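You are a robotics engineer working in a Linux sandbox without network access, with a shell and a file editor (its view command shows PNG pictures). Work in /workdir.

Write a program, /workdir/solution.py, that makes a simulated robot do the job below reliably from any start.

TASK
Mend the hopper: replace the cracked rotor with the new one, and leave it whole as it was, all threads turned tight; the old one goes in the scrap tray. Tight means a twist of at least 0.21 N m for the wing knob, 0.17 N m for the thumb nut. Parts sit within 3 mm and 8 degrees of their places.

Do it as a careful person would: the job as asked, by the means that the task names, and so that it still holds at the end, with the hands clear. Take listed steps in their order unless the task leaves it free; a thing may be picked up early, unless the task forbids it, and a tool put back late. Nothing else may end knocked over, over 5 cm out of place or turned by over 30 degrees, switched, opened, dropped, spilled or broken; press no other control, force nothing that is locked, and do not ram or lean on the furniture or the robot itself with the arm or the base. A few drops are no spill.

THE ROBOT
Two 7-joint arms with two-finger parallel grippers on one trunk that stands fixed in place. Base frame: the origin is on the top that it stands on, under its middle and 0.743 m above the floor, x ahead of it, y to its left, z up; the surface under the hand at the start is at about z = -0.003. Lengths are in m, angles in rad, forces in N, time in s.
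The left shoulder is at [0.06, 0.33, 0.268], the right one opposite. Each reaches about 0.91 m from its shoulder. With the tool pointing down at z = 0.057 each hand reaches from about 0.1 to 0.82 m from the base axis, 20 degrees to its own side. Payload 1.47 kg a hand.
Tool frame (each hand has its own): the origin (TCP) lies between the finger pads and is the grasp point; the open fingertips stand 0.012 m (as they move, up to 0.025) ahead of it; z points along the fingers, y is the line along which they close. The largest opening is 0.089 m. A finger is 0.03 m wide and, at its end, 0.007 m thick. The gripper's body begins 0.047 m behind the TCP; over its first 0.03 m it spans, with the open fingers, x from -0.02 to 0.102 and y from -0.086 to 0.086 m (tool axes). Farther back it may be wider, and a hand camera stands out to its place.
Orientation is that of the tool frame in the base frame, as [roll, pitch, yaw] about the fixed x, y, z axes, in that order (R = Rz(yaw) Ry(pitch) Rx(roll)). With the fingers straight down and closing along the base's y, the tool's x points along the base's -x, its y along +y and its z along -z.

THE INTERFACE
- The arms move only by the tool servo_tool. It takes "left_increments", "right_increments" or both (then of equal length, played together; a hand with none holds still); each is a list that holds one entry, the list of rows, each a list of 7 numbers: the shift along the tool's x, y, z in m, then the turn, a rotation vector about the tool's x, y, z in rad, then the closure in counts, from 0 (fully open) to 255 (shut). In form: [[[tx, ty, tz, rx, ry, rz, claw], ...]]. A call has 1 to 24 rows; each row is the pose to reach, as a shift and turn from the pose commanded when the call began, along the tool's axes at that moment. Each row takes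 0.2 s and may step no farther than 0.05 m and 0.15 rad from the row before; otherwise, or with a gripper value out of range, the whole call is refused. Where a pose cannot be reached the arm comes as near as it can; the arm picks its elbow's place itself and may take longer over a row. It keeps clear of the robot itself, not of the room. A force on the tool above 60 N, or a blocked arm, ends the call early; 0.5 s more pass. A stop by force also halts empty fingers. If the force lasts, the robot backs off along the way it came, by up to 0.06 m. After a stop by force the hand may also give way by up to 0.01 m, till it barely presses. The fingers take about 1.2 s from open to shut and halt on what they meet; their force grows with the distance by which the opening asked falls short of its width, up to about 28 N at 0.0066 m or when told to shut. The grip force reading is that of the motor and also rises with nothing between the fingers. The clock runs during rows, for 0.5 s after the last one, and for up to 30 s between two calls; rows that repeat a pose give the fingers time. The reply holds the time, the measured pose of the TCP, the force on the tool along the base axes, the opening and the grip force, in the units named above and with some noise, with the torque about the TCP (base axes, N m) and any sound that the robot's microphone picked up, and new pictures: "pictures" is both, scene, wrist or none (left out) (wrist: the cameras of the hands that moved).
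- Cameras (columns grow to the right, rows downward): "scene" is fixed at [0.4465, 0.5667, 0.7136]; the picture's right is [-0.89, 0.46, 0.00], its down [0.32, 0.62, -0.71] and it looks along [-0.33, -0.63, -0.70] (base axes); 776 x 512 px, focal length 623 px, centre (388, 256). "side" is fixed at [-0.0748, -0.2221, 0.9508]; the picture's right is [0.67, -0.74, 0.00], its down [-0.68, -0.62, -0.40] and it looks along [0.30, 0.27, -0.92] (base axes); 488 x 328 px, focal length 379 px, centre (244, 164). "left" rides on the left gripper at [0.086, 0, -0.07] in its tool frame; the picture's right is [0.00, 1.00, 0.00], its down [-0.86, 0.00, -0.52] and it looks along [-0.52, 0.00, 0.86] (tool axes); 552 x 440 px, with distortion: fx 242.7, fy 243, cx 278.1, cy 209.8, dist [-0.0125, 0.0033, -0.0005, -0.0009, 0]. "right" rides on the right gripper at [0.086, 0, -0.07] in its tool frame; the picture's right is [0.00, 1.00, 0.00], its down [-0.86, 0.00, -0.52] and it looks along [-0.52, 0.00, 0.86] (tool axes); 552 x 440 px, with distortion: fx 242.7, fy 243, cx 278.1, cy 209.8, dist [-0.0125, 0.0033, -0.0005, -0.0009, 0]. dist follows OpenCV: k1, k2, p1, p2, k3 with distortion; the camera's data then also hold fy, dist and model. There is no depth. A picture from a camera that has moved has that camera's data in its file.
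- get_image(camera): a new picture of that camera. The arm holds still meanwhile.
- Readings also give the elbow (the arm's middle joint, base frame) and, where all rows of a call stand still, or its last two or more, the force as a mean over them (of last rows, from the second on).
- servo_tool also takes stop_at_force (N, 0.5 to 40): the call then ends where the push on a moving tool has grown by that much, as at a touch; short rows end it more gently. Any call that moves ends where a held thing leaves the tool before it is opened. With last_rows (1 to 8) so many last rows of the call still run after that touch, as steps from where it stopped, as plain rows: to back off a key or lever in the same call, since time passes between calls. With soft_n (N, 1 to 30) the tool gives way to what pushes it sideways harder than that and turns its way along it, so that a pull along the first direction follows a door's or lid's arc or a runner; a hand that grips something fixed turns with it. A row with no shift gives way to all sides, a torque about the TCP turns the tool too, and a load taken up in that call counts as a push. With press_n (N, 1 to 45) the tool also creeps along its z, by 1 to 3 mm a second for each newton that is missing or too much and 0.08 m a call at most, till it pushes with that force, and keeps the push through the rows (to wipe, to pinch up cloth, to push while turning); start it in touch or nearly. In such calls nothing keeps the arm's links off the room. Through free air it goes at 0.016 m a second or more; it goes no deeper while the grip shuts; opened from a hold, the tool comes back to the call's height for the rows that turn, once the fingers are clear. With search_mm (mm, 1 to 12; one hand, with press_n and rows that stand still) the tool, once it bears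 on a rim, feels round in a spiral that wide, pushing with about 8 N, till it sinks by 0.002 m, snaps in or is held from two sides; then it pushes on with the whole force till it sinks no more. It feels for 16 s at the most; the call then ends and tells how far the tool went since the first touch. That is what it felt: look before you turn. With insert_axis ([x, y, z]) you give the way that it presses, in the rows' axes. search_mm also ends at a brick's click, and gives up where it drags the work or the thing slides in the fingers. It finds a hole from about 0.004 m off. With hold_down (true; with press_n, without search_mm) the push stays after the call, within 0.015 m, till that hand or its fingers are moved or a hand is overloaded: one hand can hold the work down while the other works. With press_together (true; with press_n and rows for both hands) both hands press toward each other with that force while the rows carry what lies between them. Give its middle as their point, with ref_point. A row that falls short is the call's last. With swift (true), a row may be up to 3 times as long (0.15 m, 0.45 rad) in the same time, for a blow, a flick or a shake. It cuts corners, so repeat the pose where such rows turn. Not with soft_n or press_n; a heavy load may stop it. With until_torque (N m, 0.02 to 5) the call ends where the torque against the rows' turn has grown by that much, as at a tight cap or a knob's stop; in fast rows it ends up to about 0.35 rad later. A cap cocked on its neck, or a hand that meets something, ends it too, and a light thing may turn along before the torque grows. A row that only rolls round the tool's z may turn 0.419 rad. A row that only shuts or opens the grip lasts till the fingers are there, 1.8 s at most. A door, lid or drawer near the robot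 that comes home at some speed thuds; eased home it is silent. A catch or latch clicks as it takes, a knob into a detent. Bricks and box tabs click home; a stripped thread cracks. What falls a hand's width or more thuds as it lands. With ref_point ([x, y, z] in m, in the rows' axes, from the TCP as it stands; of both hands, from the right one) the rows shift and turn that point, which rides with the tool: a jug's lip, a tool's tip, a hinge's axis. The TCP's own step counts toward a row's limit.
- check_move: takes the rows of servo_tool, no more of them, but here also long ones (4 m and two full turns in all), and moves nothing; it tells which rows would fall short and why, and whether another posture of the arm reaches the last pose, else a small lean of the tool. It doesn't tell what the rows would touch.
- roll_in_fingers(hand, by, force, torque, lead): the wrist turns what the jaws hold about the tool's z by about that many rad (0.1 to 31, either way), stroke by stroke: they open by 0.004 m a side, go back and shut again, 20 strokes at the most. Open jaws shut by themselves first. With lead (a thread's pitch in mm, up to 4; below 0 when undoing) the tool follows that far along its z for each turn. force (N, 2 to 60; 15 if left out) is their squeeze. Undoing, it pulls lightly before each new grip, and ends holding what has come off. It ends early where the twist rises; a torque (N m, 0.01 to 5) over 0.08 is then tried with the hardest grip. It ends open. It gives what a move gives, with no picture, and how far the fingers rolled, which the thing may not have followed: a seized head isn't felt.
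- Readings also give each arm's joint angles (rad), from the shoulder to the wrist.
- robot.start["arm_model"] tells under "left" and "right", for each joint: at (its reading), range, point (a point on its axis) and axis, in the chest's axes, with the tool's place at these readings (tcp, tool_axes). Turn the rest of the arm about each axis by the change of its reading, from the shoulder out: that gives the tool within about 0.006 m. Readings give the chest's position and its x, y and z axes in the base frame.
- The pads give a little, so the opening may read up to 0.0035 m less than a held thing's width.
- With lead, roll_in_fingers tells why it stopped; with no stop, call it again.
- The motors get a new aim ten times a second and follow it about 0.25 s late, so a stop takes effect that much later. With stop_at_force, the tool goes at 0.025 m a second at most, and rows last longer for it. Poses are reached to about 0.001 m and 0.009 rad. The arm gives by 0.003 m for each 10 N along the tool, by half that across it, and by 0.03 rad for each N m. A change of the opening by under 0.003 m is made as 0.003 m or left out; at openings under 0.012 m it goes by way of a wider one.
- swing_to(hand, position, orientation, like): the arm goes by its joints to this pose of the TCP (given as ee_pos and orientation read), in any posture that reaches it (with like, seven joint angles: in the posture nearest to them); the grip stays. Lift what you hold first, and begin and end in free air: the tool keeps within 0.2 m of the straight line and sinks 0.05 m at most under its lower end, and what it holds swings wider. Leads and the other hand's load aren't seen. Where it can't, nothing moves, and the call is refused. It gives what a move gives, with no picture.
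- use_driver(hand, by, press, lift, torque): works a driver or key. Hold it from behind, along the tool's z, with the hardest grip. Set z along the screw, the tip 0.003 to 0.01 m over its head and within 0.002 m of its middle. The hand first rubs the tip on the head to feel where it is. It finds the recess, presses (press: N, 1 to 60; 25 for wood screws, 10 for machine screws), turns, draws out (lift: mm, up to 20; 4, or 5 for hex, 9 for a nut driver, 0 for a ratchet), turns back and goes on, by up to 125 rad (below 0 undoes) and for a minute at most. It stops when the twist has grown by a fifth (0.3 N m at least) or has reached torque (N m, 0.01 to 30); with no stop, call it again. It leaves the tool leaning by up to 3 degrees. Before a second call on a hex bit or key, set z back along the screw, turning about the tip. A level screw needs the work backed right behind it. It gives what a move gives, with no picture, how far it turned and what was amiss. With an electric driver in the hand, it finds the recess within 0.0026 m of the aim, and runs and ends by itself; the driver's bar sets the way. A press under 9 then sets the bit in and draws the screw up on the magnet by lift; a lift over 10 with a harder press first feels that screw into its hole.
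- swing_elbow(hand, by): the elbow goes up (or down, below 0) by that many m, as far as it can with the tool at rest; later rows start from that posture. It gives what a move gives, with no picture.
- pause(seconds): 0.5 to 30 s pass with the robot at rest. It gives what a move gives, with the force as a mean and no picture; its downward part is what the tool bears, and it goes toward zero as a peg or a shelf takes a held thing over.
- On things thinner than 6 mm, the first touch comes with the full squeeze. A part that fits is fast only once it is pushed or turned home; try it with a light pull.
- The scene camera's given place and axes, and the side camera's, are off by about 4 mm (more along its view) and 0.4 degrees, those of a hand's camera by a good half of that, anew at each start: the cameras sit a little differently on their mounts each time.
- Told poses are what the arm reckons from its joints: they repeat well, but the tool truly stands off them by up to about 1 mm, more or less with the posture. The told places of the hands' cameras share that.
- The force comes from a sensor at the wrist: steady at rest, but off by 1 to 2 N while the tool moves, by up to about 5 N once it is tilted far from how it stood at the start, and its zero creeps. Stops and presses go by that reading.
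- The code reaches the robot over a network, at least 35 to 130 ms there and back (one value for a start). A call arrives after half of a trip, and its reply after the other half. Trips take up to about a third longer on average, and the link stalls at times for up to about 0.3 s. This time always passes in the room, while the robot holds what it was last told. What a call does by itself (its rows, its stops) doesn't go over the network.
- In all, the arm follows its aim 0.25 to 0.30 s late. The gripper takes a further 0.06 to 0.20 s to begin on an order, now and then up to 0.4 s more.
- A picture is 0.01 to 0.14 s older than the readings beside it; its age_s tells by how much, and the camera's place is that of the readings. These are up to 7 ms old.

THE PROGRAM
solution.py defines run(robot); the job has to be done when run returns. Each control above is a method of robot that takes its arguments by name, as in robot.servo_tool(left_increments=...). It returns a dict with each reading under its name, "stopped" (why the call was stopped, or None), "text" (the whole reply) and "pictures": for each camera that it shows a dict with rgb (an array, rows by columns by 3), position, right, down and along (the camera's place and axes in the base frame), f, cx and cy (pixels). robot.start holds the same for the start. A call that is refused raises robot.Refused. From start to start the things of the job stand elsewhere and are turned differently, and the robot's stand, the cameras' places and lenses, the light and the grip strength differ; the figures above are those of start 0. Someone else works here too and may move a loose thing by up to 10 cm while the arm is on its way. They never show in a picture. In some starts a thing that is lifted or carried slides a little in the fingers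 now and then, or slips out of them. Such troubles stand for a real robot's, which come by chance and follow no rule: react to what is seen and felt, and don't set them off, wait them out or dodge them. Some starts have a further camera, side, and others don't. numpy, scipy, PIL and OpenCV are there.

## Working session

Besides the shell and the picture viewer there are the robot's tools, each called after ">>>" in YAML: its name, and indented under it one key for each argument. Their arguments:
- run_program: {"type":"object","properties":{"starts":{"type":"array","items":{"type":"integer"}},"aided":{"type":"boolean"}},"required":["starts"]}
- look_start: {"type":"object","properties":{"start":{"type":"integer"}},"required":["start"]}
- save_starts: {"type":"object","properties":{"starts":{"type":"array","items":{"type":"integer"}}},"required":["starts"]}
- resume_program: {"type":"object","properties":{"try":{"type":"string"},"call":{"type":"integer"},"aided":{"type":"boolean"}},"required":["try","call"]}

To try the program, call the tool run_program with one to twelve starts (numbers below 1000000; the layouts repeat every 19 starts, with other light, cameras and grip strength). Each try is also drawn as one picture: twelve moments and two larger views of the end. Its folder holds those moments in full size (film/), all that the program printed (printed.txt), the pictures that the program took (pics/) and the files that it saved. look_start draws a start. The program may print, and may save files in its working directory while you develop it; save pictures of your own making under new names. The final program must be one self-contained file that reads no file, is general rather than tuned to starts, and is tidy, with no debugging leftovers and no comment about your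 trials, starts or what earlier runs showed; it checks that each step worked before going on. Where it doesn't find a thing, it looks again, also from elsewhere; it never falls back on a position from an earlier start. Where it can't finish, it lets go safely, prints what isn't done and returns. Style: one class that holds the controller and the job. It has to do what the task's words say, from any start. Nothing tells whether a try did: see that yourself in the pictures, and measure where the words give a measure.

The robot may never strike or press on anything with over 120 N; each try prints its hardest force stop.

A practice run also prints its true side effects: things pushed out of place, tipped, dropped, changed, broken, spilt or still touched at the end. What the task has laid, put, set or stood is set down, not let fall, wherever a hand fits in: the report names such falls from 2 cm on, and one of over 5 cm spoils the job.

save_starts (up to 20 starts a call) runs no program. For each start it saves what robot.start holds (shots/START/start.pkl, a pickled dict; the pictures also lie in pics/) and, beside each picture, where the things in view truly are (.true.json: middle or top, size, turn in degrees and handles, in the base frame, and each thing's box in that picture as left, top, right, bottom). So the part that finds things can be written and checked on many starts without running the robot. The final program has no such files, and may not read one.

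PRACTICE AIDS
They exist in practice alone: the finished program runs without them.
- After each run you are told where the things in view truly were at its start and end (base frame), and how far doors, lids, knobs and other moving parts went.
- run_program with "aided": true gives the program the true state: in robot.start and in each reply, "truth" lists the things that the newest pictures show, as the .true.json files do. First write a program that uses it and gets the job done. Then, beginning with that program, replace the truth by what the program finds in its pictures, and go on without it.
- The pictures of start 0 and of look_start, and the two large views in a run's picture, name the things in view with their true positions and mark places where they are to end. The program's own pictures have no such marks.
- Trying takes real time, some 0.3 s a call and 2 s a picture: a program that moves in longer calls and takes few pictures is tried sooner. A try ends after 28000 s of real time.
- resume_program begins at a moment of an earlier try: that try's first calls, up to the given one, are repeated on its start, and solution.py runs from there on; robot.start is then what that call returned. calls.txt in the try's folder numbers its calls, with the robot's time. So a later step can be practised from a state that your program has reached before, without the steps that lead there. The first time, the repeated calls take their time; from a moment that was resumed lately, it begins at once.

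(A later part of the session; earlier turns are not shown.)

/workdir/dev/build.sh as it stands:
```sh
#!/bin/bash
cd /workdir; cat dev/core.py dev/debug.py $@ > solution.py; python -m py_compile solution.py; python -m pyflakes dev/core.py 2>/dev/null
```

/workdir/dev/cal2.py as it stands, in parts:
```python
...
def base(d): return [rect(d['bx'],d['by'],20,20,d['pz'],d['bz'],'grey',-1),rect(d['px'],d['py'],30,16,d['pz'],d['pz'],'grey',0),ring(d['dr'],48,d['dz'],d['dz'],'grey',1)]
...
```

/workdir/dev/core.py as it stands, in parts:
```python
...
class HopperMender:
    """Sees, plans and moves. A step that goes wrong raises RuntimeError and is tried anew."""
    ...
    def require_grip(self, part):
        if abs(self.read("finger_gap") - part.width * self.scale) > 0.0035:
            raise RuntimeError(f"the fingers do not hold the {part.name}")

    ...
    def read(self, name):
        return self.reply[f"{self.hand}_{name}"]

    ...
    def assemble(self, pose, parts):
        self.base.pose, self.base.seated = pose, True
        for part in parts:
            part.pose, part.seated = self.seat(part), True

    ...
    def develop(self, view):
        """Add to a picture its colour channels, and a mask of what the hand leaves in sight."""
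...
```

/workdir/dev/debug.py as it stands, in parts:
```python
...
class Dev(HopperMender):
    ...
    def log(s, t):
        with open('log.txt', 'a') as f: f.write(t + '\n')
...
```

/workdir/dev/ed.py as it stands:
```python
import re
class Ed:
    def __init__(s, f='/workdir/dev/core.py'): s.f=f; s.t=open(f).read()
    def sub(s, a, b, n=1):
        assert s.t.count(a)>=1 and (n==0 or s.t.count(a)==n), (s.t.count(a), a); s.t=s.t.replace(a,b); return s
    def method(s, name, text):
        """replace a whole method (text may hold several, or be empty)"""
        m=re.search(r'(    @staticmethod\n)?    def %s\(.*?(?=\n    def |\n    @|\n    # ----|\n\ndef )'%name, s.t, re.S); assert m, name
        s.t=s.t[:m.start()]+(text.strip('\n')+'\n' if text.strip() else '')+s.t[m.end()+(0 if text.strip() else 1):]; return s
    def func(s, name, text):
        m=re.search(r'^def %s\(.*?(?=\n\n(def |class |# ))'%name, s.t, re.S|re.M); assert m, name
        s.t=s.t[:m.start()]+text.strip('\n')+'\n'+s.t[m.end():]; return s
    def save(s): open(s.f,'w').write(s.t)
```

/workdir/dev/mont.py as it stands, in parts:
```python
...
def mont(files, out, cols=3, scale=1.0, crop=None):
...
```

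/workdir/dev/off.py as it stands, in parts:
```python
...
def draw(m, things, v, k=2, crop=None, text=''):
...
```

```bash
cd /workdir; cat > dev/lg.sh <<'E'
#!/bin/bash
# summary lines of a log
grep -v '^  #' /workdir/runs/$1/log.txt | cut -c1-${2:-170}
E
chmod +x dev/lg.sh; dev/lg.sh 022_start0 | head -60; sed -n 1,75p runs/022_start2/log.txt | cut -c1-150 | tail -55
```

```text
== look over the table (call 0)
 cal left hopper err [-0.1,0.0,-3.1] -0.3d tilt 0/0 q[0.79] table -3.1 s 0.998 mount [-0.8 -0.   3.5] [-0.06  0.05  0.17]
== take off the thumb nut (call 34)
 plan thumb nut left score 29 head 97 lean 0
 v8 locate thumb nut err [-0.3,0.5,-2.4] -0.2d tilt 0/0 moved 0.4 q[0.8, 0.71, 0.72]
 v9 locate thumb nut err [-0.3,0.9,-2.4] -0.5d tilt 0/0 moved 0.4 q[0.68, 0.07, 0.7, 0.07, 0.29, 0.03, 0.64, 0.48]
 twists 8 4 2 2 -0 -0 -0
 v10 held thumb nut err [-2.4,-0.2,-4.5] 0.3d tilt 3/0 slid [-2.2, 0.1, 2.3] q[0.41, 0.41, 0.83]
 v11 locate thumb nut err [0.8,-0.1,-0.1] 0.0d tilt 0/0 moved 3.8 q[0.84]
== take off the thumb nut (call 103)
 plan thumb nut left score 29 head -91 lean 0
 v12 locate thumb nut err [-0.4,-0.0,-2.4] 0.2d tilt 0/0 moved 3.0 q[0.72, 0.65, 0.88]
 v13 locate thumb nut err [-0.3,0.0,-2.4] 0.2d tilt 0/0 moved 0.1 q[0.6, 0.63, 0.18, 0.03, 0.07, 0.04, 0.6, 0.72]
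 twists 7 3 -0 -0 -0 1 -2
 v14 held thumb nut err [2.2,-1.9,-4.9] 0.2d tilt 1/0 slid [-2.9, -0.2, 1.3] q[0.65, 0.03, 0.25, 0.69]
 v15 locate thumb nut err [-1.0,0.6,-0.1] 0.0d tilt 0/0 moved 3.3 q[0.84]
== take off the bowl (call 172)
 plan bowl left score 30 head -83 lean 0
 v16 locate bowl err [0.9,-0.5,-3.0] -0.2d tilt 0/0 moved 0.9 q[0.76, 0.87, 0.92]
 v17 locate bowl err [0.3,-0.4,-3.0] -0.3d tilt 0/0 moved 0.6 q[0.79, 0.79, 0.87]
 v18 held bowl err [0.7,1.0,-2.2] 0.4d tilt 0/0 slid [-0.4, 2.3, 0.1] q[0.84, 0.92]
 v19 locate bowl err [-0.6,0.5,-0.1] 1.1d tilt 0/0 moved 0.8 q[0.66, 0.66, 0.17, 0.37, 0.48, 0.06]
== take off the wing knob (call 199)
 plan wing knob left score 28 head 97 lean 0
 v20 locate wing knob err [0.4,0.2,-2.2] -0.3d tilt 0/0 moved 0.4 q[0.86]
 v21 locate wing knob err [0.4,-0.3,-2.2] -0.4d tilt 0/0 moved 0.5 q[0.9]
 twists 11 6 5 19 15 16 9 6 2 -0 2 1 2
 v22 held wing knob err [-0.1,-0.1,-3.1] 21.9d tilt 0/0 slid [0.0, 0.0, 0.0] q[0.16, 0.43, 0.25, 0.52]
 v23 locate wing knob err [-0.6,0.8,-0.3] -0.2d tilt 0/0 moved 1.0 q[0.4, 0.9, 0.35, 0.15, 0.07, 0.2]
== put the cracked rotor in the scrap tray (call 265)
 plan cracked rotor left score 30 head -83 lean 0
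 v24 locate cracked rotor err [0.3,-0.2,-2.7] -0.2d tilt 0/0 moved 0.2 q[0.87]
 v25 locate cracked rotor err [0.5,-0.4,-2.7] -0.2d tilt 0/0 moved 0.3 q[0.84]
 v26 held cracked rotor err [-0.0,-0.8,-2.8] -1.2d tilt 0/0 slid [0.2, -0.0, 0.2] q[0.58, 0.58, 0.58]
 v26 locate scrap tray err [0.0,0.3,-1.1] -0.4d tilt 0/0 moved 0.6 q[1.0]
 v27 locate cracked rotor err [-0.3,1.1,-0.8] -1.2d tilt 0/0 moved 0.7 q[0.76]
 v28 locate scrap tray err [0.4,-0.1,-1.1] -0.4d tilt 0/0 moved 0.5 q[0.76]
== fit the new rotor (call 294)
 plan new rotor left score 30 head -66 lean 0
 v29 locate new rotor err [-0.4,0.9,-0.8] -0.1d tilt 0/0 moved 2.2 q[0.99]
 v30 locate !! FAILED new rotor err [-0.4,0.9,-0.8] -0.1d tilt 0/0 moved 0.0 q[0.4, 0.4, 0.19, 0.14, 0.14, 0.03]
!! TROUBLE the new rotor is not between the fingers
 plan new rotor left score 30 head -96 lean 0
 v31 locate new rotor err [0.2,1.0,-0.8] 0.0d tilt 0/0 moved 0.5 q[0.99]
 v32 locate !! FAILED new rotor err [0.2,1.0,-0.8] 0.0d tilt 0/0 moved 0.0 q[0.42, 0.42, 0.22, 0.17, 0.15, 0.18]
!! TROUBLE the new rotor is not between the fingers
 plan new rotor left score 30 head -126 lean 0
 v33 locate new rotor err [0.6,0.9,-0.8] 0.1d tilt 0/0 moved 0.5 q[0.96]
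 v34 locate !! FAILED new rotor err [0.6,0.9,-0.8] 0.1d tilt 0/0 moved 0.0 q[0.44, 0.44, 0.19, 0.13, 0.17, 0.19]
!! TROUBLE the new rotor is not between the fingers
 plan new rotor left score 30 head -156 lean 0
 v35 locate new rotor err [0.9,0.5,-0.8] 0.0d tilt 0/0 moved 0.5 q[0.96]
 v36 locate !! FAILED new rotor err [0.9,0.5,-0.8] 0.0d tilt 0/0 moved 0.0 q[0.38, 0.38, 0.16, 0.16, 0.12, 0.14]
!! TROUBLE the new rotor is not between the fingers
 plan new rotor left score 30 head 174 lean 0
 v37 locate new rotor err [1.0,0.1,-0.8] -0.1d tilt 0/0 moved 0.5 q[0.95]
 v38 locate !! FAILED new rotor err [1.0,0.1,-0.8] -0.1d tilt 0/0 moved 0.0 q[0.49, 0.49, 0.15, 0.18, 0.2, 0.12]
!! TROUBLE the new rotor is not between the fingers
 plan new rotor left score 30 head 144 lean 0
 v39 locate new rotor err [1.1,-0.5,-0.8] -0.0d tilt 0/0 moved 0.6 q[0.97]
  #34 52s touch_down l [340.9,200.0,16.3] y-135 F[0.2,0.0,0.6] Tz0.0 g11.6/0.1 SR 15: force 
 cal left hopper err [0.7,-0.3,-8.2] -0.2d tilt 0/0 q[0.81] table -9.2 s 0.997 mount [ 1.5 -4.4  5.2] [ 0.2  -0.09  0.02]
== take off the thumb nut (call 34)
 plan thumb nut left score 29 head 133 lean 0
  #35 53s set_gap l [340.8,200.1,16.2] y-135 F[0.1,-0.1,0.1] Tz0.0 g40.4/0.1  
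  #36 55s travel l [340.5,200.8,160.6] y-135 F[0.5,0.1,0.2] Tz0.0 g40.4/0.1  
  #37 57s travel l [286.7,41.4,159.1] y133 F[0.1,0.4,-0.2] Tz0.01 g40.4/0.0  
  #38 58s travel l [286.2,40.7,134.5] y133 F[0.2,0.1,-0.1] Tz0.01 g40.4/0.1  
 v8 locate thumb nut err [-0.4,-0.6,-8.5] -0.2d tilt 0/0 moved 0.9 q[0.78, 0.77, 0.79]
  #42 61s reach_for l [285.4,41.6,99.2] y133 F[0.0,-0.5,0.4] Tz0.0 g40.4/0.1  
  #43 63s reach_for l [285.8,41.2,65.1] y133 F[0.2,0.0,0.4] Tz0.01 g40.4/0.1  
 v9 locate thumb nut err [-1.0,-0.5,-8.5] 0.5d tilt 0/0 moved 0.7 q[0.69, 0.69, 0.01, 0.07, 0.19, 0.03, 0.6, 0.56]
  #46 66s settle l [285.1,41.8,65.0] y133 F[0.1,0.1,0.4] Tz0.0 g40.4/0.1  
  #47 67s settle l [285.0,41.4,63.6] y132 F[0.0,0.1,0.5] Tz0.0 g40.4/0.0  
  #48 69s set_gap l [285.1,41.4,63.7] y132 F[-0.7,0.5,2.7] Tz-0.12 g24.4/27.4  
  #49 70s wrench l [284.9,42.2,63.6] y137 F[2.0,3.8,0.9] Tz-0.6 g24.4/28.3  
  #50 70s wrench l [284.7,40.6,63.6] y143 F[0.1,0.4,1.3] Tz-0.19 g24.4/27.8  
  #51 71s wrench l [284.2,41.3,63.6] y149 F[-0.3,0.3,0.4] Tz-0.49 g24.4/27.8  
  #52 72s wrench l [285.3,40.9,63.8] y154 F[1.3,-0.3,0.2] Tz-0.36 g24.4/28.2  
  #53 75s regrip l [284.7,41.6,65.3] y110 F[-0.5,-0.7,0.4] Tz0.36 g35.2/27.1  
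  #54 76s wrench l [286.6,40.7,65.2] y116 F[3.3,-0.2,0.1] Tz0.11 g32.0/26.5  
  #55 77s wrench l [286.3,40.3,65.4] y122 F[2.1,-2.2,1.0] Tz0.18 g29.2/26.6  
  #56 78s wrench l [286.8,40.9,65.5] y127 F[4.3,-0.8,0.2] Tz0.05 g27.2/21.6  
  #57 79s wrench l [286.4,42.3,65.5] y133 F[3.3,2.5,2.9] Tz0.12 g25.2/23.3  
  #58 80s wrench l [286.0,42.6,65.5] y137 F[2.5,4.3,3.7] Tz-0.59 g24.4/25.9  
  #59 81s wrench l [285.0,42.0,65.4] y143 F[0.8,2.5,2.9] Tz-0.46 g24.4/25.9  
  #60 81s wrench l [285.6,40.7,65.5] y149 F[2.8,0.3,2.2] Tz-0.44 g24.8/26.2  
  #61 82s wrench l [284.3,42.1,65.5] y155 F[-0.7,3.2,4.7] Tz-0.6 g24.8/25.7  
  #62 85s regrip l [284.2,40.2,64.2] y110 F[-1.3,-3.6,0.4] Tz0.25 g33.2/25.9  
  #63 86s wrench l [287.0,40.5,64.2] y115 F[4.2,-0.7,0.4] Tz-0.09 g30.8/27.7  
  #64 87s wrench l [287.2,40.4,64.2] y121 F[5.6,-1.4,0.1] Tz-0.15 g28.8/27.9  
  #65 88s wrench l [287.5,40.6,64.2] y127 F[4.2,-1.4,0.7] Tz0.01 g27.2/28.0  
  #66 89s wrench l [288.0,40.4,64.6] y133 F[6.0,-0.5,0.6] Tz-0.22 g26.0/27.7  
  #67 90s wrench l [287.6,41.0,64.5] y138 F[5.2,-0.1,0.5] Tz-0.27 g25.2/27.9  
  #68 90s wrench l [287.8,41.0,64.4] y144 F[5.6,1.0,0.5] Tz-0.34 g24.4/28.1  
  #69 91s wrench l [287.9,42.3,64.6] y149 F[5.3,2.3,1.1] Tz-0.46 g24.0/28.1  
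  #70 92s wrench l [287.5,42.1,64.6] y155 F[5.1,3.5,1.8] Tz-0.55 g24.4/27.8  
  #71 95s regrip l [285.9,39.3,64.1] y110 F[1.2,-3.4,0.1] Tz0.0 g0.0/21.6  
  #72 96s wrench l [286.2,40.5,64.2] y115 F[3.7,-2.7,-2.2] Tz-0.03 g0.0/21.9  
  #73 98s wrench l [286.2,40.5,63.9] y120 F[0.1,-1.0,0.7] Tz0.01 g0.0/22.8 SR 1: the held thing left the tool 
  #74 98s wrench l [286.8,40.4,63.9] y126 F[0.9,-0.2,0.7] Tz-0.01 g0.0/23.0  
  #75 99s wrench l [286.8,40.5,64.0] y132 F[1.4,-1.1,0.4] Tz-0.01 g0.0/22.6  
  #76 100s wrench l [287.3,40.3,64.3] y137 F[3.1,-0.9,0.4] Tz-0.04 g0.0/22.7  
  #77 101s wrench l [286.3,40.8,63.6] y143 F[0.1,-0.1,-0.2] Tz0.01 g0.0/23.1  
 twists 60 19 49 36 -11 -18 -5 -12 59 46 44 60 9 15 -1 22 27 34 46 55 3 -1 1 1 4 -1
  #78 102s unscrew l [286.5,40.7,63.6] y156 F[0.1,-0.3,0.3] Tz0.0 g0.0/23.0  
  #79 112s regrip l [286.6,40.5,65.2] y109 F[0.2,-0.2,0.1] Tz0.01 g18.0/0.1  
!! TROUBLE the fingers do not hold the thumb nut
  #80 113s set_gap l [286.6,40.5,65.2] y109 F[0.3,-0.4,0.1] Tz0.01 g40.0/0.0  
  #81 114s withdraw l [286.3,39.8,181.5] y109 F[-0.2,-0.2,0.8] Tz0.0 g40.0/0.0  
  #82 115s set_gap l [286.1,39.8,180.8] y109 F[0.0,-0.2,0.6] Tz0.0 g40.0/0.1  
  #83 116s withdraw l [286.1,39.9,180.8] y109 F[-0.1,-0.2,0.3] Tz0.0 g40.0/0.1  
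 plan thumb nut left score 30 head 132 lean 0
  #84 117s set_gap l [286.1,39.8,180.8] y109 F[0.1,-0.1,0.4] Tz0.0 g40.0/0.1  
  #85 118s travel l [284.8,42.3,180.6] y133 F[0.0,-0.2,0.3] Tz0.0 g40.0/0.0  
```

```bash
cd /workdir; cat dev/off.py; cat dev/mont.py; ls runs/022_start0 runs/022_start0/v | head -30
```

```text
"""offline helpers"""
import sys; sys.path.insert(0,'/workdir/dev')
import pickle, glob, time
from core import *
from common import truth, start
from mont import mont
class FakeRobot:
    class Refused(Exception): pass
    def __init__(s, st): s.start = start(st)
def old_view(m, p):
    h = p['cam']; cam = frame(p['position']); cam[:3,:3] = np.transpose([p['right'], p['down'], p['along']]); r = p['prev']
    return Record(rgb=p['rgb'], camera=cam, focal=(p['f'], p['fy']), centre=(p['cx'], p['cy']), lens=p['dist'], arm=m.arms[h],
                  tool=frame(r[h+'_ee_pos'], Rotation.from_euler('xyz', r[h+'_orientation']).as_rotvec()), gap=r[h+'_finger_gap'])
def yaw(T): return np.degrees(np.arctan2(T[1,0], T[0,0]))
def draw(m, things, v, k=2, crop=None, text=''):
    im = cv2.resize((255 * (v.rgb[:, :, ::-1] / 255.) ** 0.7).astype(np.uint8), None, fx=k, fy=k, interpolation=cv2.INTER_CUBIC)
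    for t in things:
        if t.pose is None: continue
        M = m.match([t], v, 2); uv = M.edges - M.miss[:, None] * M.across
        for p, w, s, o in zip(uv, M.weights, M.seen, M.miss):
            if s: cv2.circle(im, tuple(((p + .5) * k - .5).round().astype(int)), 1, (0, 255, 0) if w > 0 and abs(o) < .9 else (0, 0, 255), -1)
    if crop: im = im[int(crop[1]*k):int(crop[3]*k), int(crop[0]*k):int(crop[2]*k)].copy()
    cv2.putText(im, text, (3, 14), 0, 0.5, (0, 255, 255), 1)
    return im
import sys, cv2, numpy as np, os
def mont(files, out, cols=3, scale=1.0, crop=None):
    ims=[]
    for f in files:
        im=cv2.imread(f) if isinstance(f,str) else f
        if crop: im=im[crop[1]:crop[3],crop[0]:crop[2]]
        im=cv2.resize(im,None,fx=scale,fy=scale,interpolation=cv2.INTER_CUBIC if scale>1 else cv2.INTER_AREA)
        if isinstance(f,str): cv2.putText(im,os.path.basename(f)[:-4],(4,14),0,0.5,(0,255,0),1)
        ims.append(im)
    H=max(i.shape[0] for i in ims);W=max(i.shape[1] for i in ims)
    ims=[cv2.copyMakeBorder(i,0,H-i.shape[0],0,W-i.shape[1],0) for i in ims]
    while len(ims)%cols: ims.append(ims[0]*0)
    cv2.imwrite(out,np.vstack([np.hstack(ims[i:i+cols]) for i in range(0,len(ims),cols)]))
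if __name__=='__main__':
    mont(sys.argv[4:],sys.argv[1],int(sys.argv[2]),float(sys.argv[3]))
runs/022_start0:
calls.txt
film
film.png
log.txt
pics
printed.txt
solution.py
state_0.pkl
state_103.pkl
state_172.pkl
state_199.pkl
state_265.pkl
state_294.pkl
state_34.pkl
state_378.pkl
v

runs/022_start0/v:
1.pkl
10.pkl
11.pkl
12.pkl
13.pkl
14.pkl
15.pkl
16.pkl
17.pkl
18.pkl
19.pkl
```

```bash
cd /workdir; cat >> dev/off.py <<'E'
def load(run, n):
    """(mender, view) as they were when picture n of a run was taken"""
    st, d = pickle.load(open(f'/workdir/runs/{run}/v/{n}.pkl', 'rb'))
    m = HopperMender.__new__(HopperMender); m.__dict__.update(st); d['rgb'] = cv2.imdecode(d['rgb'], 1); v = Record(**d)
    if v.arm.white is None: v.arm.white = 2 * np.median(v.rgb[:220].reshape(-1, 3), axis=0).astype(np.float32)
    return m, m.develop(v)
E
cat > dev/sv.py <<'E'
"""sv.py run n1,n2,.. [k] [crop] : show views with the state's outlines"""
from off import *
k = float(sys.argv[3]) if len(sys.argv) > 3 else 1
crop = eval(sys.argv[4]) if len(sys.argv) > 4 else None
ims = []
for n in sys.argv[2].split(','):
    run = sys.argv[1]
    if ':' in n: s, n = n.split(':'); run = run.split('start')[0] + 'start' + s
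    m, v = load(run, n); ims.append(draw(m, m.things, v, k, crop, f'{run} v{n}'))
mont(ims, '/tmp/m.png', min(len(ims), max(1, 1700 // ims[0].shape[1])))
E
cd dev; python sv.py 022_start0 30,25,26,22,10,9 1.6 110,90,450,380
```

```text
(no output)
```

View /tmp/m.png

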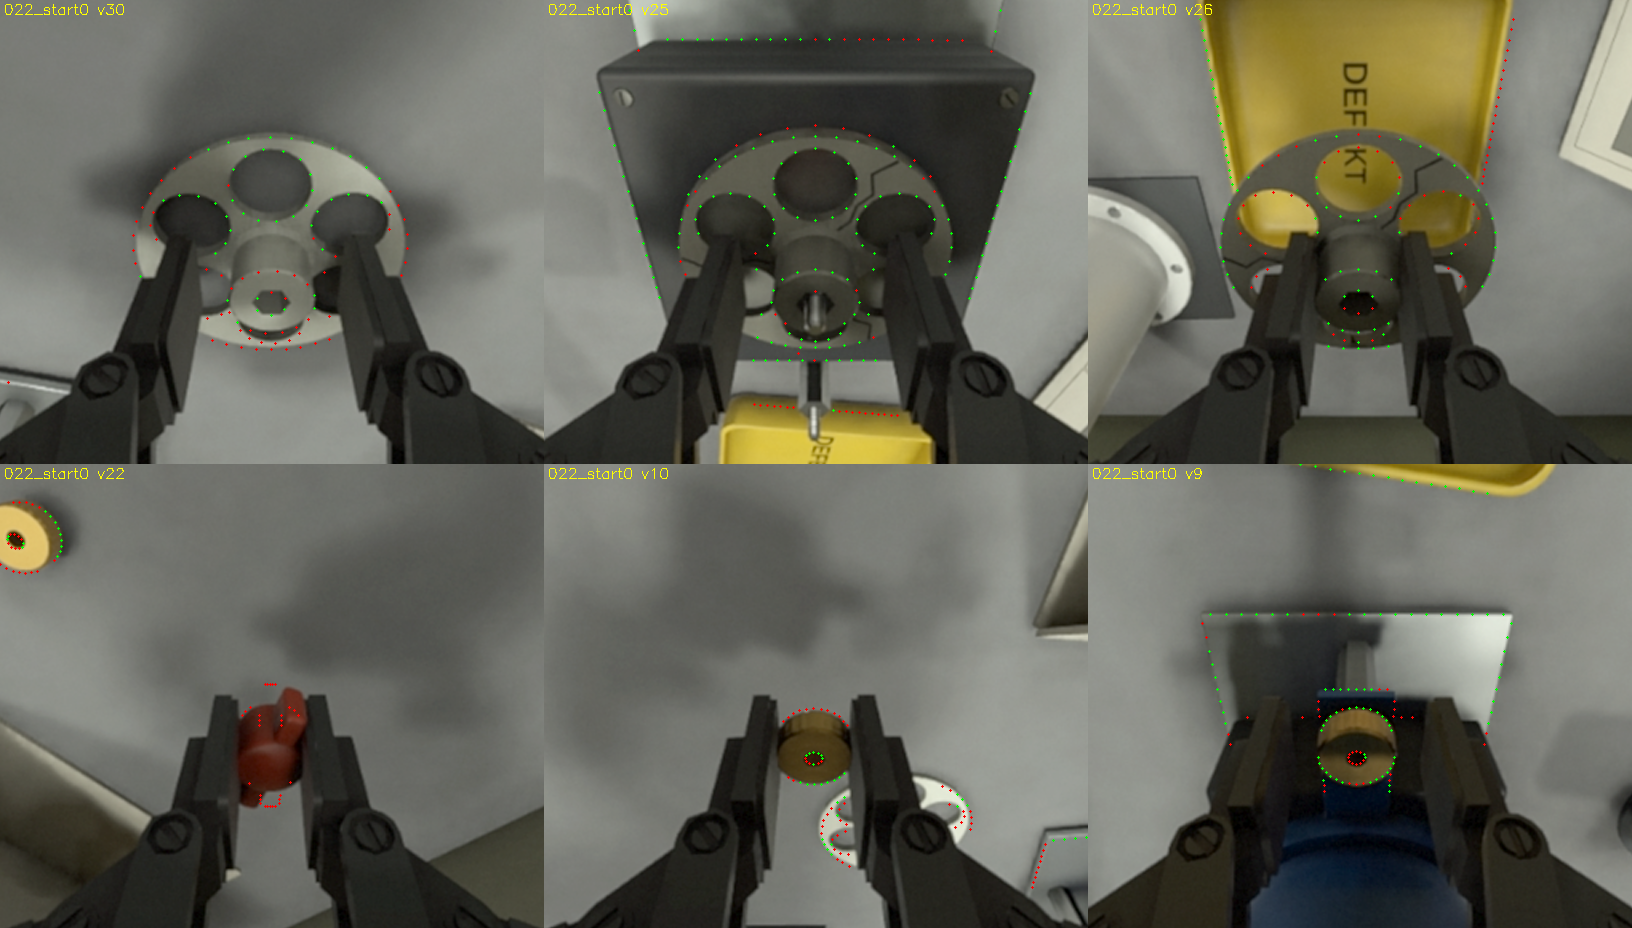

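```bash
cd /workdir/dev; python - <<'E'
from ed import Ed
e=Ed()
e.sub('''        self.assemble(self.base.pose, (self.knob, self.old))
''','''        self.assemble(self.base.pose, (self.knob, self.old))
        self.table = self.base.pose[2, 3]
''')
e.sub('''            twists.append(work.way * (self.read("torque")[2] - work.zero))
''','''            twists.append(work.way * (self.read("torque")[2] - work.zero))
            self.require_grip(work.part)
''')
e.save()
E
bash build.sh; sed -n 25,125p ../runs/022_start0/log.txt | cut -c1-130 | awk 'NR<22 || NR>52'
```

```text
  #35 56s set_gap l [390.4,274.9,22.3] y-90 F[0.1,-0.1,0.0] Tz0.0 g41.1/0.0  
  #36 58s travel l [388.5,275.0,271.7] y-90 F[0.2,-0.1,0.0] Tz0.0 g41.1/0.1  
  #37 62s travel l [221.6,-83.2,271.8] y97 F[0.0,-0.1,0.1] Tz0.0 g41.1/0.1  
  #38 64s travel l [222.1,-82.5,145.9] y97 F[0.0,0.2,-0.1] Tz0.0 g41.1/0.1  
 v8 locate thumb nut err [-0.3,0.5,-2.4] -0.2d tilt 0/0 moved 0.4 q[0.8, 0.71, 0.72]
  #42 67s reach_for l [222.6,-82.7,111.8] y97 F[0.1,-0.2,-0.2] Tz0.0 g41.1/0.1  
  #43 69s reach_for l [220.9,-82.0,75.9] y97 F[0.1,-0.1,0.0] Tz0.0 g41.1/0.1  
 v9 locate thumb nut err [-0.3,0.9,-2.4] -0.5d tilt 0/0 moved 0.4 q[0.68, 0.07, 0.7, 0.07, 0.29, 0.03, 0.64, 0.48]
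  #46 72s settle l [222.1,-82.9,76.4] y97 F[0.0,-0.1,-0.1] Tz0.0 g41.1/0.0  
  #47 73s settle l [221.8,-81.2,76.2] y98 F[0.0,-0.2,0.0] Tz0.0 g41.1/0.1  
  #48 74s settle l [221.6,-83.1,77.2] y97 F[0.0,-0.3,0.1] Tz0.0 g41.1/0.0  
  #49 76s set_gap l [221.5,-83.0,77.1] y97 F[-1.3,0.2,0.1] Tz-0.01 g23.1/27.5  
  #50 77s wrench l [221.6,-83.0,77.1] y103 F[0.1,-0.2,-0.1] Tz-0.08 g23.1/27.7  
  #51 78s wrench l [221.6,-83.0,77.1] y109 F[0.4,0.2,-0.1] Tz-0.04 g23.1/28.0  
  #52 78s wrench l [221.6,-83.0,77.1] y115 F[-0.1,0.1,0.0] Tz-0.02 g23.1/27.5  
  #53 79s wrench l [221.7,-83.0,77.1] y120 F[-0.3,0.1,-0.1] Tz-0.02 g23.1/27.1  
  #54 82s regrip l [221.6,-82.3,75.9] y74 F[1.3,-0.3,-0.2] Tz-0.02 g22.4/27.9  
  #55 83s wrench l [221.5,-82.3,75.9] y79 F[0.3,-0.9,-0.1] Tz0.0 g22.4/27.4  
  #56 84s wrench l [221.5,-82.3,75.9] y85 F[0.4,-0.8,-0.2] Tz0.0 g22.4/28.0  
  #57 84s wrench l [221.4,-82.3,75.9] y91 F[0.6,-0.4,-0.1] Tz0.0 g22.4/27.9  
 twists 8 4 2 2 -0 -0 -0
  #89 242s is_fast l [221.2,-82.5,86.5] y121 F[-0.1,0.3,-0.3] Tz-0.01 g23.1/17.8  
  #90 244s set_gap l [221.2,-82.5,86.4] y121 F[0.1,0.1,-0.3] Tz-0.01 g23.1/27.9  
  #91 245s take l [220.9,-82.8,106.5] y121 F[-0.1,-0.1,-0.4] Tz-0.01 g23.1/27.2  
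  #92 247s take l [221.3,-82.6,136.5] y121 F[-0.1,-0.2,-0.5] Tz-0.02 g23.1/28.0  
  #93 249s travel l [220.9,-82.4,286.3] y121 F[-0.2,0.0,-0.4] Tz-0.02 g23.1/27.2  
  #94 251s travel l [389.8,275.7,286.3] y180 F[0.2,0.0,-0.1] Tz-0.01 g23.1/27.4  
  #95 254s travel l [389.9,275.0,76.3] y-180 F[-0.1,0.0,0.1] Tz-0.01 g23.1/27.0  
 v10 held thumb nut err [-2.4,-0.2,-4.5] 0.3d tilt 3/0 slid [-2.2, 0.1, 2.3] q[0.41, 0.41, 0.83]
  #98 257s touch_down l [393.5,275.6,39.1] y-180 F[-0.3,0.0,-0.3] Tz0.0 g23.1/27.4  
  #99 260s touch_down l [393.9,274.8,23.7] y180 F[-0.2,0.0,0.5] Tz-0.01 g23.1/27.3 SR 11: force 
  #100 261s set_gap l [394.1,274.9,23.7] y180 F[-0.1,0.0,0.2] Tz0.0 g40.8/0.0  
  #101 263s release l [393.9,274.7,104.3] y180 F[0.1,-0.1,0.1] Tz-0.01 g40.8/0.1  
 v11 locate thumb nut err [0.8,-0.1,-0.1] 0.0d tilt 0/0 moved 3.8 q[0.84]
== take off the thumb nut (call 103)
 plan thumb nut left score 29 head -91 lean 0
  #104 265s set_gap l [393.9,274.6,103.8] y180 F[0.1,0.1,-0.2] Tz0.0 g40.8/0.0  
  #105 266s travel l [393.1,274.6,171.2] y180 F[0.0,0.1,0.0] Tz-0.01 g40.8/0.0  
  #106 270s travel l [197.0,106.6,171.5] y-91 F[-0.1,0.2,0.2] Tz-0.01 g40.8/0.1  
  #107 271s travel l [196.2,107.2,147.1] y-91 F[-0.1,-0.1,0.1] Tz-0.01 g40.8/0.1  
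 v12 locate thumb nut err [-0.4,-0.0,-2.4] 0.2d tilt 0/0 moved 3.0 q[0.72, 0.65, 0.88]
  #111 274s reach_for l [200.0,106.2,111.4] y-92 F[0.1,-0.4,0.1] Tz-0.01 g40.8/0.0  
  #112 276s reach_for l [199.3,105.8,76.5] y-92 F[0.0,-0.3,0.1] Tz-0.01 g40.8/0.0  
 v13 locate thumb nut err [-0.3,0.0,-2.4] 0.2d tilt 0/0 moved 0.1 q[0.6, 0.63, 0.18, 0.03, 0.07, 0.04, 0.6, 0.72]
  #115 279s settle l [200.3,105.2,76.5] y-91 F[-0.3,-0.1,0.5] Tz-0.01 g40.8/0.1  
  #116 280s settle l [199.0,106.0,76.3] y-91 F[-0.2,-0.1,0.3] Tz-0.01 g40.8/0.0  
  #117 281s settle l [199.9,106.8,76.6] y-91 F[0.0,-0.2,0.2] Tz-0.01 g40.8/0.0  
  #118 282s set_gap l [199.9,106.8,76.6] y-91 F[0.3,-0.1,0.2] Tz0.04 g22.8/27.8  
  #119 283s wrench l [199.8,106.8,76.6] y-86 F[-0.3,-0.1,0.7] Tz-0.08 g22.8/27.8  
  #120 284s wrench l [199.8,106.8,76.6] y-80 F[-0.3,0.2,1.1] Tz-0.04 g22.8/27.6  
  #121 285s wrench l [199.7,106.8,76.6] y-75 F[-0.9,0.0,0.6] Tz-0.01 g22.8/27.7  
  #122 286s wrench l [199.7,106.8,76.6] y-69 F[0.0,-0.2,0.4] Tz-0.01 g22.8/28.1  
  #123 289s regrip l [200.0,106.6,76.5] y-114 F[0.0,-0.3,0.5] Tz-0.03 g23.1/27.9  
  #124 290s wrench l [200.0,106.6,76.5] y-109 F[0.3,-0.3,0.3] Tz-0.01 g23.1/28.0  
  #125 291s wrench l [199.9,106.7,76.5] y-103 F[-1.0,0.4,1.3] Tz-0.02 g23.1/27.6  
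  #126 292s wrench l [199.9,106.7,76.6] y-97 F[-0.2,-0.5,0.1] Tz0.01 g23.1/27.9  
 twists 7 3 -0 -0 -0 1 -2
  #127 292s unscrew l [199.7,106.6,76.6] y-68 F[-0.8,-0.3,0.4] Tz0.01 g23.1/27.5  
  #128 302s regrip l [199.8,106.6,76.4] y-115 F[-0.3,0.0,0.2] Tz0.02 g23.1/16.0  
  #129 303s strokes l [199.6,106.7,76.5] y-68 F[-0.6,-0.4,0.0] Tz0.01 g23.1/16.0  
  #130 313s regrip l [200.0,106.7,77.1] y-115 F[-0.2,-0.1,0.4] Tz-0.01 g23.1/16.3  
  #131 314s strokes l [199.6,106.8,76.9] y-68 F[-3.5,0.6,1.8] Tz-0.02 g23.1/16.6  
  #132 324s regrip l [199.9,106.7,77.4] y-115 F[-0.1,0.0,0.4] Tz-0.01 g23.1/17.3  
  #133 325s strokes l [199.5,106.7,77.6] y-68 F[-1.2,-0.4,0.8] Tz0.02 g23.1/17.7  
  #134 335s regrip l [199.8,106.6,78.0] y-115 F[-0.3,-0.1,0.4] Tz0.0 g23.1/16.5  
  #135 336s strokes l [199.5,106.6,78.1] y-67 F[-3.5,0.5,1.6] Tz-0.02 g23.1/16.5  
  #136 346s regrip l [199.7,106.6,78.2] y-115 F[-0.3,-0.1,0.5] Tz0.0 g23.1/16.4  
  #137 348s strokes l [199.3,106.6,78.3] y-68 F[-3.7,-0.2,1.8] Tz0.02 g23.1/16.2  
  #138 358s regrip l [199.6,106.5,78.7] y-115 F[-0.4,-0.1,0.3] Tz0.0 g23.1/17.5  
  #139 359s strokes l [199.7,106.8,78.6] y-68 F[-3.3,0.5,2.1] Tz-0.02 g23.1/17.7  
```

>>> run_program:
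  starts: [0,1,2,3,4,5,7,9]
  aided: true

```text
start 0: the program ran to its end; ended at 1005 s after 528 calls; force stops 0; side effects: none; picture: runs/023_start0/film.png
truly, at the start (base frame, m): hopper base middle [0.211, 0.012, 0.038], turned -83.0 degrees; rotor middle [0.268, 0.227, 0.009], turned -66.0 degrees; hopper bowl middle [0.211, 0.012, 0.082], turned -83.0 degrees; wing knob middle [0.211, 0.012, 0.079], turned -83.0 degrees; thumb nut middle [0.2, 0.106, 0.057], turned -83.0 degrees; thumb nut middle [0.222, -0.083, 0.057], turned -83.0 degrees; cracked rotor middle [0.211, 0.012, 0.058], turned -83.0 degrees; scrap tray top [0.242, -0.232, 0.001], turned -91.0 degrees; leaflet middle [0.48, -0.043, 0.135], turned -94.0 degrees; scrap tray middle [0.242, -0.232, 0.009], turned -91.0 degrees
truly, at the end (base frame, m): hopper base middle [0.21, 0.012, 0.038], turned -83.0 degrees; rotor middle [0.21, 0.012, 0.058], turned -144.0 degrees; hopper bowl middle [0.265, 0.5, 0.032], turned -90.0 degrees; wing knob middle [0.315, 0.2, 0.007], turned 89.0 degrees; thumb nut middle [0.338, 0.352, 0.004], turned -162.0 degrees; thumb nut middle [0.393, 0.275, 0.004], turned 137.0 degrees; cracked rotor middle [0.242, -0.233, 0.013], turned -91.0 degrees; scrap tray top [0.242, -0.232, 0.001], turned -91.0 degrees
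Trying to fit the wing knob: the arm does not get there this way
Trying to fit the wing knob: the arm does not get there this way
Trying to fit the wing knob: the arm does not get there this way
Trying to fit the wing knob: the arm does not get there this way
Trying to fit the wing knob: the arm does not get there this way
Trying to fit the wing knob: the arm does not get there this way
Not done: fit the wing knob; fit the bowl; fit the thumb nut; fit the thumb nut.

start 1: the program ran to its end; ended at 799 s after 403 calls; force stops 0; side effects: none; picture: runs/023_start1/film.png
truly, at the start (base frame, m): hopper base middle [0.275, 0.08, 0.037], turned -73.0 degrees; rotor middle [0.398, 0.37, 0.004], turned -47.0 degrees; hopper bowl middle [0.275, 0.08, 0.086], turned -73.0 degrees; wing knob middle [0.275, 0.08, 0.083], turned -73.0 degrees; thumb nut middle [0.244, 0.182, 0.059], turned -73.0 degrees; thumb nut middle [0.306, -0.022, 0.059], turned -73.0 degrees; cracked rotor middle [0.275, 0.08, 0.059], turned -73.0 degrees; scrap tray top [0.311, -0.233, -0.005], turned -92.0 degrees; leaflet middle [0.607, 0.023, 0.128], turned -95.0 degrees; scrap tray middle [0.311, -0.233, 0.003], turned -92.0 degrees; insulating tape middle [0.631, -0.422, 0.001], turned 88.0 degrees
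truly, at the end (base frame, m): hopper base middle [0.275, 0.08, 0.037], turned -73.0 degrees; rotor middle [0.397, 0.371, 0.004], turned -48.0 degrees; hopper bowl middle [0.24, 0.5, 0.03], turned 45.0 degrees; wing knob middle [0.44, 0.125, 0.002], turned -44.0 degrees; thumb nut middle [0.413, 0.201, -0.001], turned -15.0 degrees; thumb nut middle [0.165, -0.101, -0.001], turned -89.0 degrees; cracked rotor middle [0.31, -0.234, 0.008], turned -91.0 degrees; scrap tray top [0.311, -0.233, -0.005], turned -92.0 degrees
Trying to fit the new rotor: the fingers do not hold the new rotor
Trying to fit the new rotor: the fingers do not hold the new rotor
Trying to fit the new rotor: the fingers do not hold the new rotor
Trying to fit the new rotor: the fingers do not hold the new rotor
Trying to fit the new rotor: the fingers do not hold the new rotor
Trying to fit the new rotor: the fingers do not hold the new rotor
Not done: fit the new rotor; fit the wing knob; fit the bowl; fit the thumb nut; fit the thumb nut.

start 2: the program ran to its end; ended at 284 s after 130 calls; force stops 0; side effects: none; picture: runs/023_start2/film.png
truly, at the start (base frame, m): hopper base middle [0.221, 0.111, 0.031], turned -47.0 degrees; rotor middle [0.263, 0.337, 0.002], turned -115.0 degrees; hopper bowl middle [0.221, 0.111, 0.075], turned -47.0 degrees; wing knob middle [0.221, 0.111, 0.073], turned -47.0 degrees; thumb nut middle [0.157, 0.18, 0.051], turned -47.0 degrees; thumb nut middle [0.286, 0.042, 0.051], turned -47.0 degrees; cracked rotor middle [0.221, 0.111, 0.051], turned -47.0 degrees; scrap tray top [0.313, -0.144, -0.005], turned -84.0 degrees; leaflet middle [0.557, 0.119, 0.118], turned -95.0 degrees; scrap tray middle [0.313, -0.144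, 0.002], turned -84.0 degrees; oil can middle [0.571, 0.679, 0.088], turned -64.0 degrees; insulating tape middle [0.655, -0.288, 0.001], turned -84.0 degrees
truly, at the end (base frame, m): hopper base middle [0.221, 0.111, 0.031], turned -47.0 degrees; rotor middle [0.263, 0.337, 0.002], turned -115.0 degrees; hopper bowl middle [0.221, 0.111, 0.075], turned -47.0 degrees; wing knob middle [0.221, 0.111, 0.073], turned -47.0 degrees; thumb nut middle [0.157, 0.18, 0.051], turned -47.0 degrees; thumb nut middle [0.168, -0.05, -0.002], turned -31.0 degrees; cracked rotor middle [0.221, 0.111, 0.051], turned -47.0 degrees; scrap tray top [0.313, -0.144, -0.005], turned -84.0 degrees
Trying to take off the thumb nut: the place is out of reach
Trying to take off the thumb nut: the place is out of reach
Trying to take off the thumb nut: the place is out of reach
Trying to take off the thumb nut: the place is out of reach
Trying to take off the thumb nut: the place is out of reach
Trying to take off the thumb nut: the place is out of reach
Not done: take off the thumb nut; take off the bowl; take off the wing knob; put the cracked rotor in the scrap tray; fit the new rotor; fit the wing knob; fit the bowl; fit the thumb nut; fit the thumb nut.

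start 3: the program ran to its end; ended at 1012 s after 531 calls; force stops 0; side effects: none; picture: runs/023_start3/film.png
truly, at the start (base frame, m): hopper base middle [0.3, 0.184, 0.043], turned -69.0 degrees; rotor middle [0.249, 0.423, 0.011], turned 151.0 degrees; hopper bowl middle [0.3, 0.184, 0.09], turned -69.0 degrees; wing knob middle [0.3, 0.184, 0.088], turned -69.0 degrees; thumb nut middle [0.263, 0.28, 0.064], turned -69.0 degrees; thumb nut middle [0.337, 0.088, 0.064], turned -69.0 degrees; cracked rotor middle [0.3, 0.184, 0.064], turned -69.0 degrees; scrap tray top [0.309, -0.187, 0.003], turned -91.0 degrees; leaflet middle [0.596, 0.004, 0.129], turned -94.0 degrees; oil can middle [0.671, 0.595, 0.097], turned -71.0 degrees; scrap tray middle [0.309, -0.187, 0.011], turned -91.0 degrees
truly, at the end (base frame, m): hopper base middle [0.299, 0.185, 0.043], turned -69.0 degrees; rotor middle [0.299, 0.185, 0.064], turned 111.0 degrees; hopper bowl middle [0.465, 0.526, 0.037], turned 0.0 degrees; wing knob middle [0.441, 0.251, 0.009], turned 45.0 degrees; thumb nut middle [0.387, 0.375, 0.006], turned 117.0 degrees; thumb nut middle [0.392, -0.003, 0.006], turned 135.0 degrees; cracked rotor middle [0.307, -0.188, 0.015], turned -121.0 degrees; scrap tray top [0.309, -0.187, 0.003], turned -91.0 degrees
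Trying to fit the wing knob: the arm does not get there this way
Trying to fit the wing knob: the arm does not get there this way
Trying to fit the wing knob: the arm does not get there this way
Trying to fit the wing knob: the arm does not get there this way
Trying to fit the wing knob: the arm does not get there this way
Trying to fit the wing knob: the arm does not get there this way
Not done: fit the wing knob; fit the bowl; fit the thumb nut; fit the thumb nut.

start 4: the program ran to its end; ended at 929 s after 551 calls; force stops 0; side effects: none; picture: runs/023_start4/film.png
truly, at the start (base frame, m): hopper base middle [0.229, 0.064, 0.038], turned -147.0 degrees; rotor middle [0.332, 0.302, 0.006], turned 177.0 degrees; hopper bowl middle [0.229, 0.064, 0.086], turned -147.0 degrees; wing knob middle [0.229, 0.064, 0.083], turned -147.0 degrees; thumb nut middle [0.316, 0.121, 0.059], turned -147.0 degrees; thumb nut middle [0.141, 0.008, 0.059], turned -147.0 degrees; cracked rotor middle [0.229, 0.064, 0.06], turned -147.0 degrees; scrap tray top [0.314, -0.238, -0.003], turned -87.0 degrees; leaflet middle [0.557, -0.035, 0.127], turned -81.0 degrees; scrap tray middle [0.314, -0.238, 0.004], turned -87.0 degrees; oil can middle [0.621, 0.568, 0.09], turned -67.0 degrees
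truly, at the end (base frame, m): hopper base middle [0.228, 0.065, 0.038], turned -148.0 degrees; rotor middle [0.228, 0.065, 0.06], turned 93.0 degrees; hopper bowl middle [0.391, 0.5, 0.032], turned -90.0 degrees; wing knob middle [0.315, 0.275, 0.004], turned -45.0 degrees; thumb nut middle [0.316, -0.051, 0.001], turned -174.0 degrees; thumb nut middle [0.139, -0.127, 0.001], turned -83.0 degrees; cracked rotor middle [0.316, -0.237, 0.01], turned -176.0 degrees; scrap tray top [0.314, -0.238, -0.003], turned -87.0 degrees
Trying to take off the thumb nut: it found no way there; nothing moved
Letting go: it found no way there; nothing moved
Trying to take off the thumb nut: the thumb nut does not come away
Trying to fit the wing knob: the arm does not get there this way
Trying to fit the wing knob: the arm does not get there this way
Trying to fit the wing knob: the arm does not get there this way
Trying to fit the wing knob: the arm does not get there this way
Trying to fit the wing knob: the arm does not get there this way
Trying to fit the wing knob: the arm does not get there this way
Not done: fit the wing knob; fit the bowl; fit the thumb nut; fit the thumb nut.

start 5: the program ran to its end; ended at 320 s after 140 calls; force stops 0; side effects: none; picture: runs/023_start5/film.png
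truly, at the start (base frame, m): hopper base middle [0.247, 0.118, 0.044], turned -61.0 degrees; rotor middle [0.201, 0.422, 0.011], turned -170.0 degrees; hopper bowl middle [0.247, 0.118, 0.093], turned -61.0 degrees; wing knob middle [0.247, 0.118, 0.091], turned -61.0 degrees; thumb nut middle [0.195, 0.212, 0.066], turned -61.0 degrees; thumb nut middle [0.3, 0.025, 0.066], turned -61.0 degrees; cracked rotor middle [0.247, 0.118, 0.066], turned -61.0 degrees; scrap tray top [0.304, -0.167, 0.002], turned -90.0 degrees; leaflet middle [0.554, 0.247, 0.137], turned -76.0 degrees; scrap tray middle [0.304, -0.167, 0.009], turned -90.0 degrees; oil can middle [0.643, 0.626, 0.092], turned -70.0 degrees
truly, at the end (base frame, m): hopper base middle [0.247, 0.118, 0.044], turned -61.0 degrees; rotor middle [0.201, 0.422, 0.011], turned -170.0 degrees; hopper bowl middle [0.247, 0.118, 0.093], turned -61.0 degrees; wing knob middle [0.247, 0.118, 0.091], turned -61.0 degrees; thumb nut middle [0.195, 0.212, 0.066], turned -61.0 degrees; thumb nut middle [0.416, -0.025, 0.006], turned 10.0 degrees; cracked rotor middle [0.247, 0.118, 0.066], turned -61.0 degrees; scrap tray top [0.304, -0.167, 0.002], turned -90.0 degrees
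Trying to take off the thumb nut: the place is out of reach
Trying to take off the thumb nut: the place is out of reach
Trying to take off the thumb nut: the place is out of reach
Trying to take off the thumb nut: the place is out of reach
Trying to take off the thumb nut: the place is out of reach
Trying to take off the thumb nut: the place is out of reach
Not done: take off the thumb nut; take off the bowl; take off the wing knob; put the cracked rotor in the scrap tray; fit the new rotor; fit the wing knob; fit the bowl; fit the thumb nut; fit the thumb nut.

start 7: the program ran to its end; ended at 577 s after 252 calls; force stops 0; side effects: none; picture: runs/023_start7/film.png
truly, at the start (base frame, m): hopper base middle [0.33, 0.131, 0.037], turned -96.0 degrees; rotor middle [0.178, 0.371, 0.004], turned -68.0 degrees; hopper bowl middle [0.33, 0.131, 0.086], turned -96.0 degrees; wing knob middle [0.33, 0.131, 0.083], turned -96.0 degrees; thumb nut middle [0.342, 0.237, 0.058], turned -96.0 degrees; thumb nut middle [0.318, 0.026, 0.058], turned -96.0 degrees; cracked rotor middle [0.33, 0.131, 0.059], turned -96.0 degrees; scrap tray top [0.341, -0.181, -0.004], turned -83.0 degrees; leaflet middle [0.564, 0.2, 0.123], turned -76.0 degrees; scrap tray middle [0.341, -0.181, 0.003], turned -83.0 degrees; insulating tape middle [0.685, -0.321, 0.001], turned -83.0 degrees
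truly, at the end (base frame, m): hopper base middle [0.33, 0.131, 0.037], turned -96.0 degrees; rotor middle [0.178, 0.371, 0.004], turned -68.0 degrees; hopper bowl middle [0.365, 0.55, 0.03], turned -45.0 degrees; wing knob middle [0.33, 0.131, 0.083], turned -96.0 degrees; thumb nut middle [0.338, 0.351, -0.001], turned 171.0 degrees; thumb nut middle [0.215, -0.052, -0.001], turned 127.0 degrees; cracked rotor middle [0.33, 0.131, 0.059], turned -96.0 degrees; scrap tray top [0.341, -0.181, -0.004], turned -83.0 degrees
Trying to take off the thumb nut: the thumb nut is not between the fingers
Trying to take off the wing knob: the arm does not get there this way
Trying to take off the wing knob: the place is out of reach
Trying to take off the wing knob: the place is out of reach
Trying to take off the wing knob: the place is out of reach
Trying to take off the wing knob: the place is out of reach
Trying to take off the wing knob: the place is out of reach
Not done: take off the wing knob; put the cracked rotor in the scrap tray; fit the new rotor; fit the wing knob; fit the bowl; fit the thumb nut; fit the thumb nut.

start 9: the program ran to its end; ended at 79 s after 61 calls; force stops 0; side effects: none; picture: runs/023_start9/film.png
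truly, at the start (base frame, m): hopper base middle [0.178, 0.117, 0.041], turned -106.0 degrees; rotor middle [0.298, 0.368, 0.01], turned 105.0 degrees; hopper bowl middle [0.178, 0.117, 0.088], turned -106.0 degrees; wing knob middle [0.178, 0.117, 0.086], turned -106.0 degrees; thumb nut middle [0.206, 0.215, 0.062], turned -106.0 degrees; thumb nut middle [0.149, 0.019, 0.062], turned -106.0 degrees; cracked rotor middle [0.178, 0.117, 0.063], turned -106.0 degrees; scrap tray top [0.243, -0.182, 0.002], turned -93.0 degrees; leaflet middle [0.557, -0.027, 0.14], turned -95.0 degrees; scrap tray middle [0.243, -0.182, 0.009], turned -93.0 degrees; fifty cent tube middle [0.318, 1.013, 0.057], turned -88.0 degrees
truly, at the end (base frame, m): hopper base middle [0.178, 0.117, 0.041], turned -106.0 degrees; rotor middle [0.298, 0.368, 0.01], turned 105.0 degrees; hopper bowl middle [0.178, 0.117, 0.088], turned -106.0 degrees; wing knob middle [0.178, 0.117, 0.086], turned -106.0 degrees; thumb nut middle [0.206, 0.215, 0.062], turned -106.0 degrees; thumb nut middle [0.149, 0.019, 0.062], turned -106.0 degrees; cracked rotor middle [0.178, 0.117, 0.063], turned -106.0 degrees; scrap tray top [0.243, -0.182, 0.002], turned -93.0 degrees
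Trying to take off the thumb nut: the place is out of reach
Trying to take off the thumb nut: the place is out of reach
Trying to take off the thumb nut: the place is out of reach
Trying to take off the thumb nut: the place is out of reach
Trying to take off the thumb nut: the place is out of reach
Trying to take off the thumb nut: the place is out of reach
Not done: take off the thumb nut; take off the thumb nut; take off the bowl; take off the wing knob; put the cracked rotor in the scrap tray; fit the new rotor; fit the wing knob; fit the bowl; fit the thumb nut; fit the thumb nut.
```

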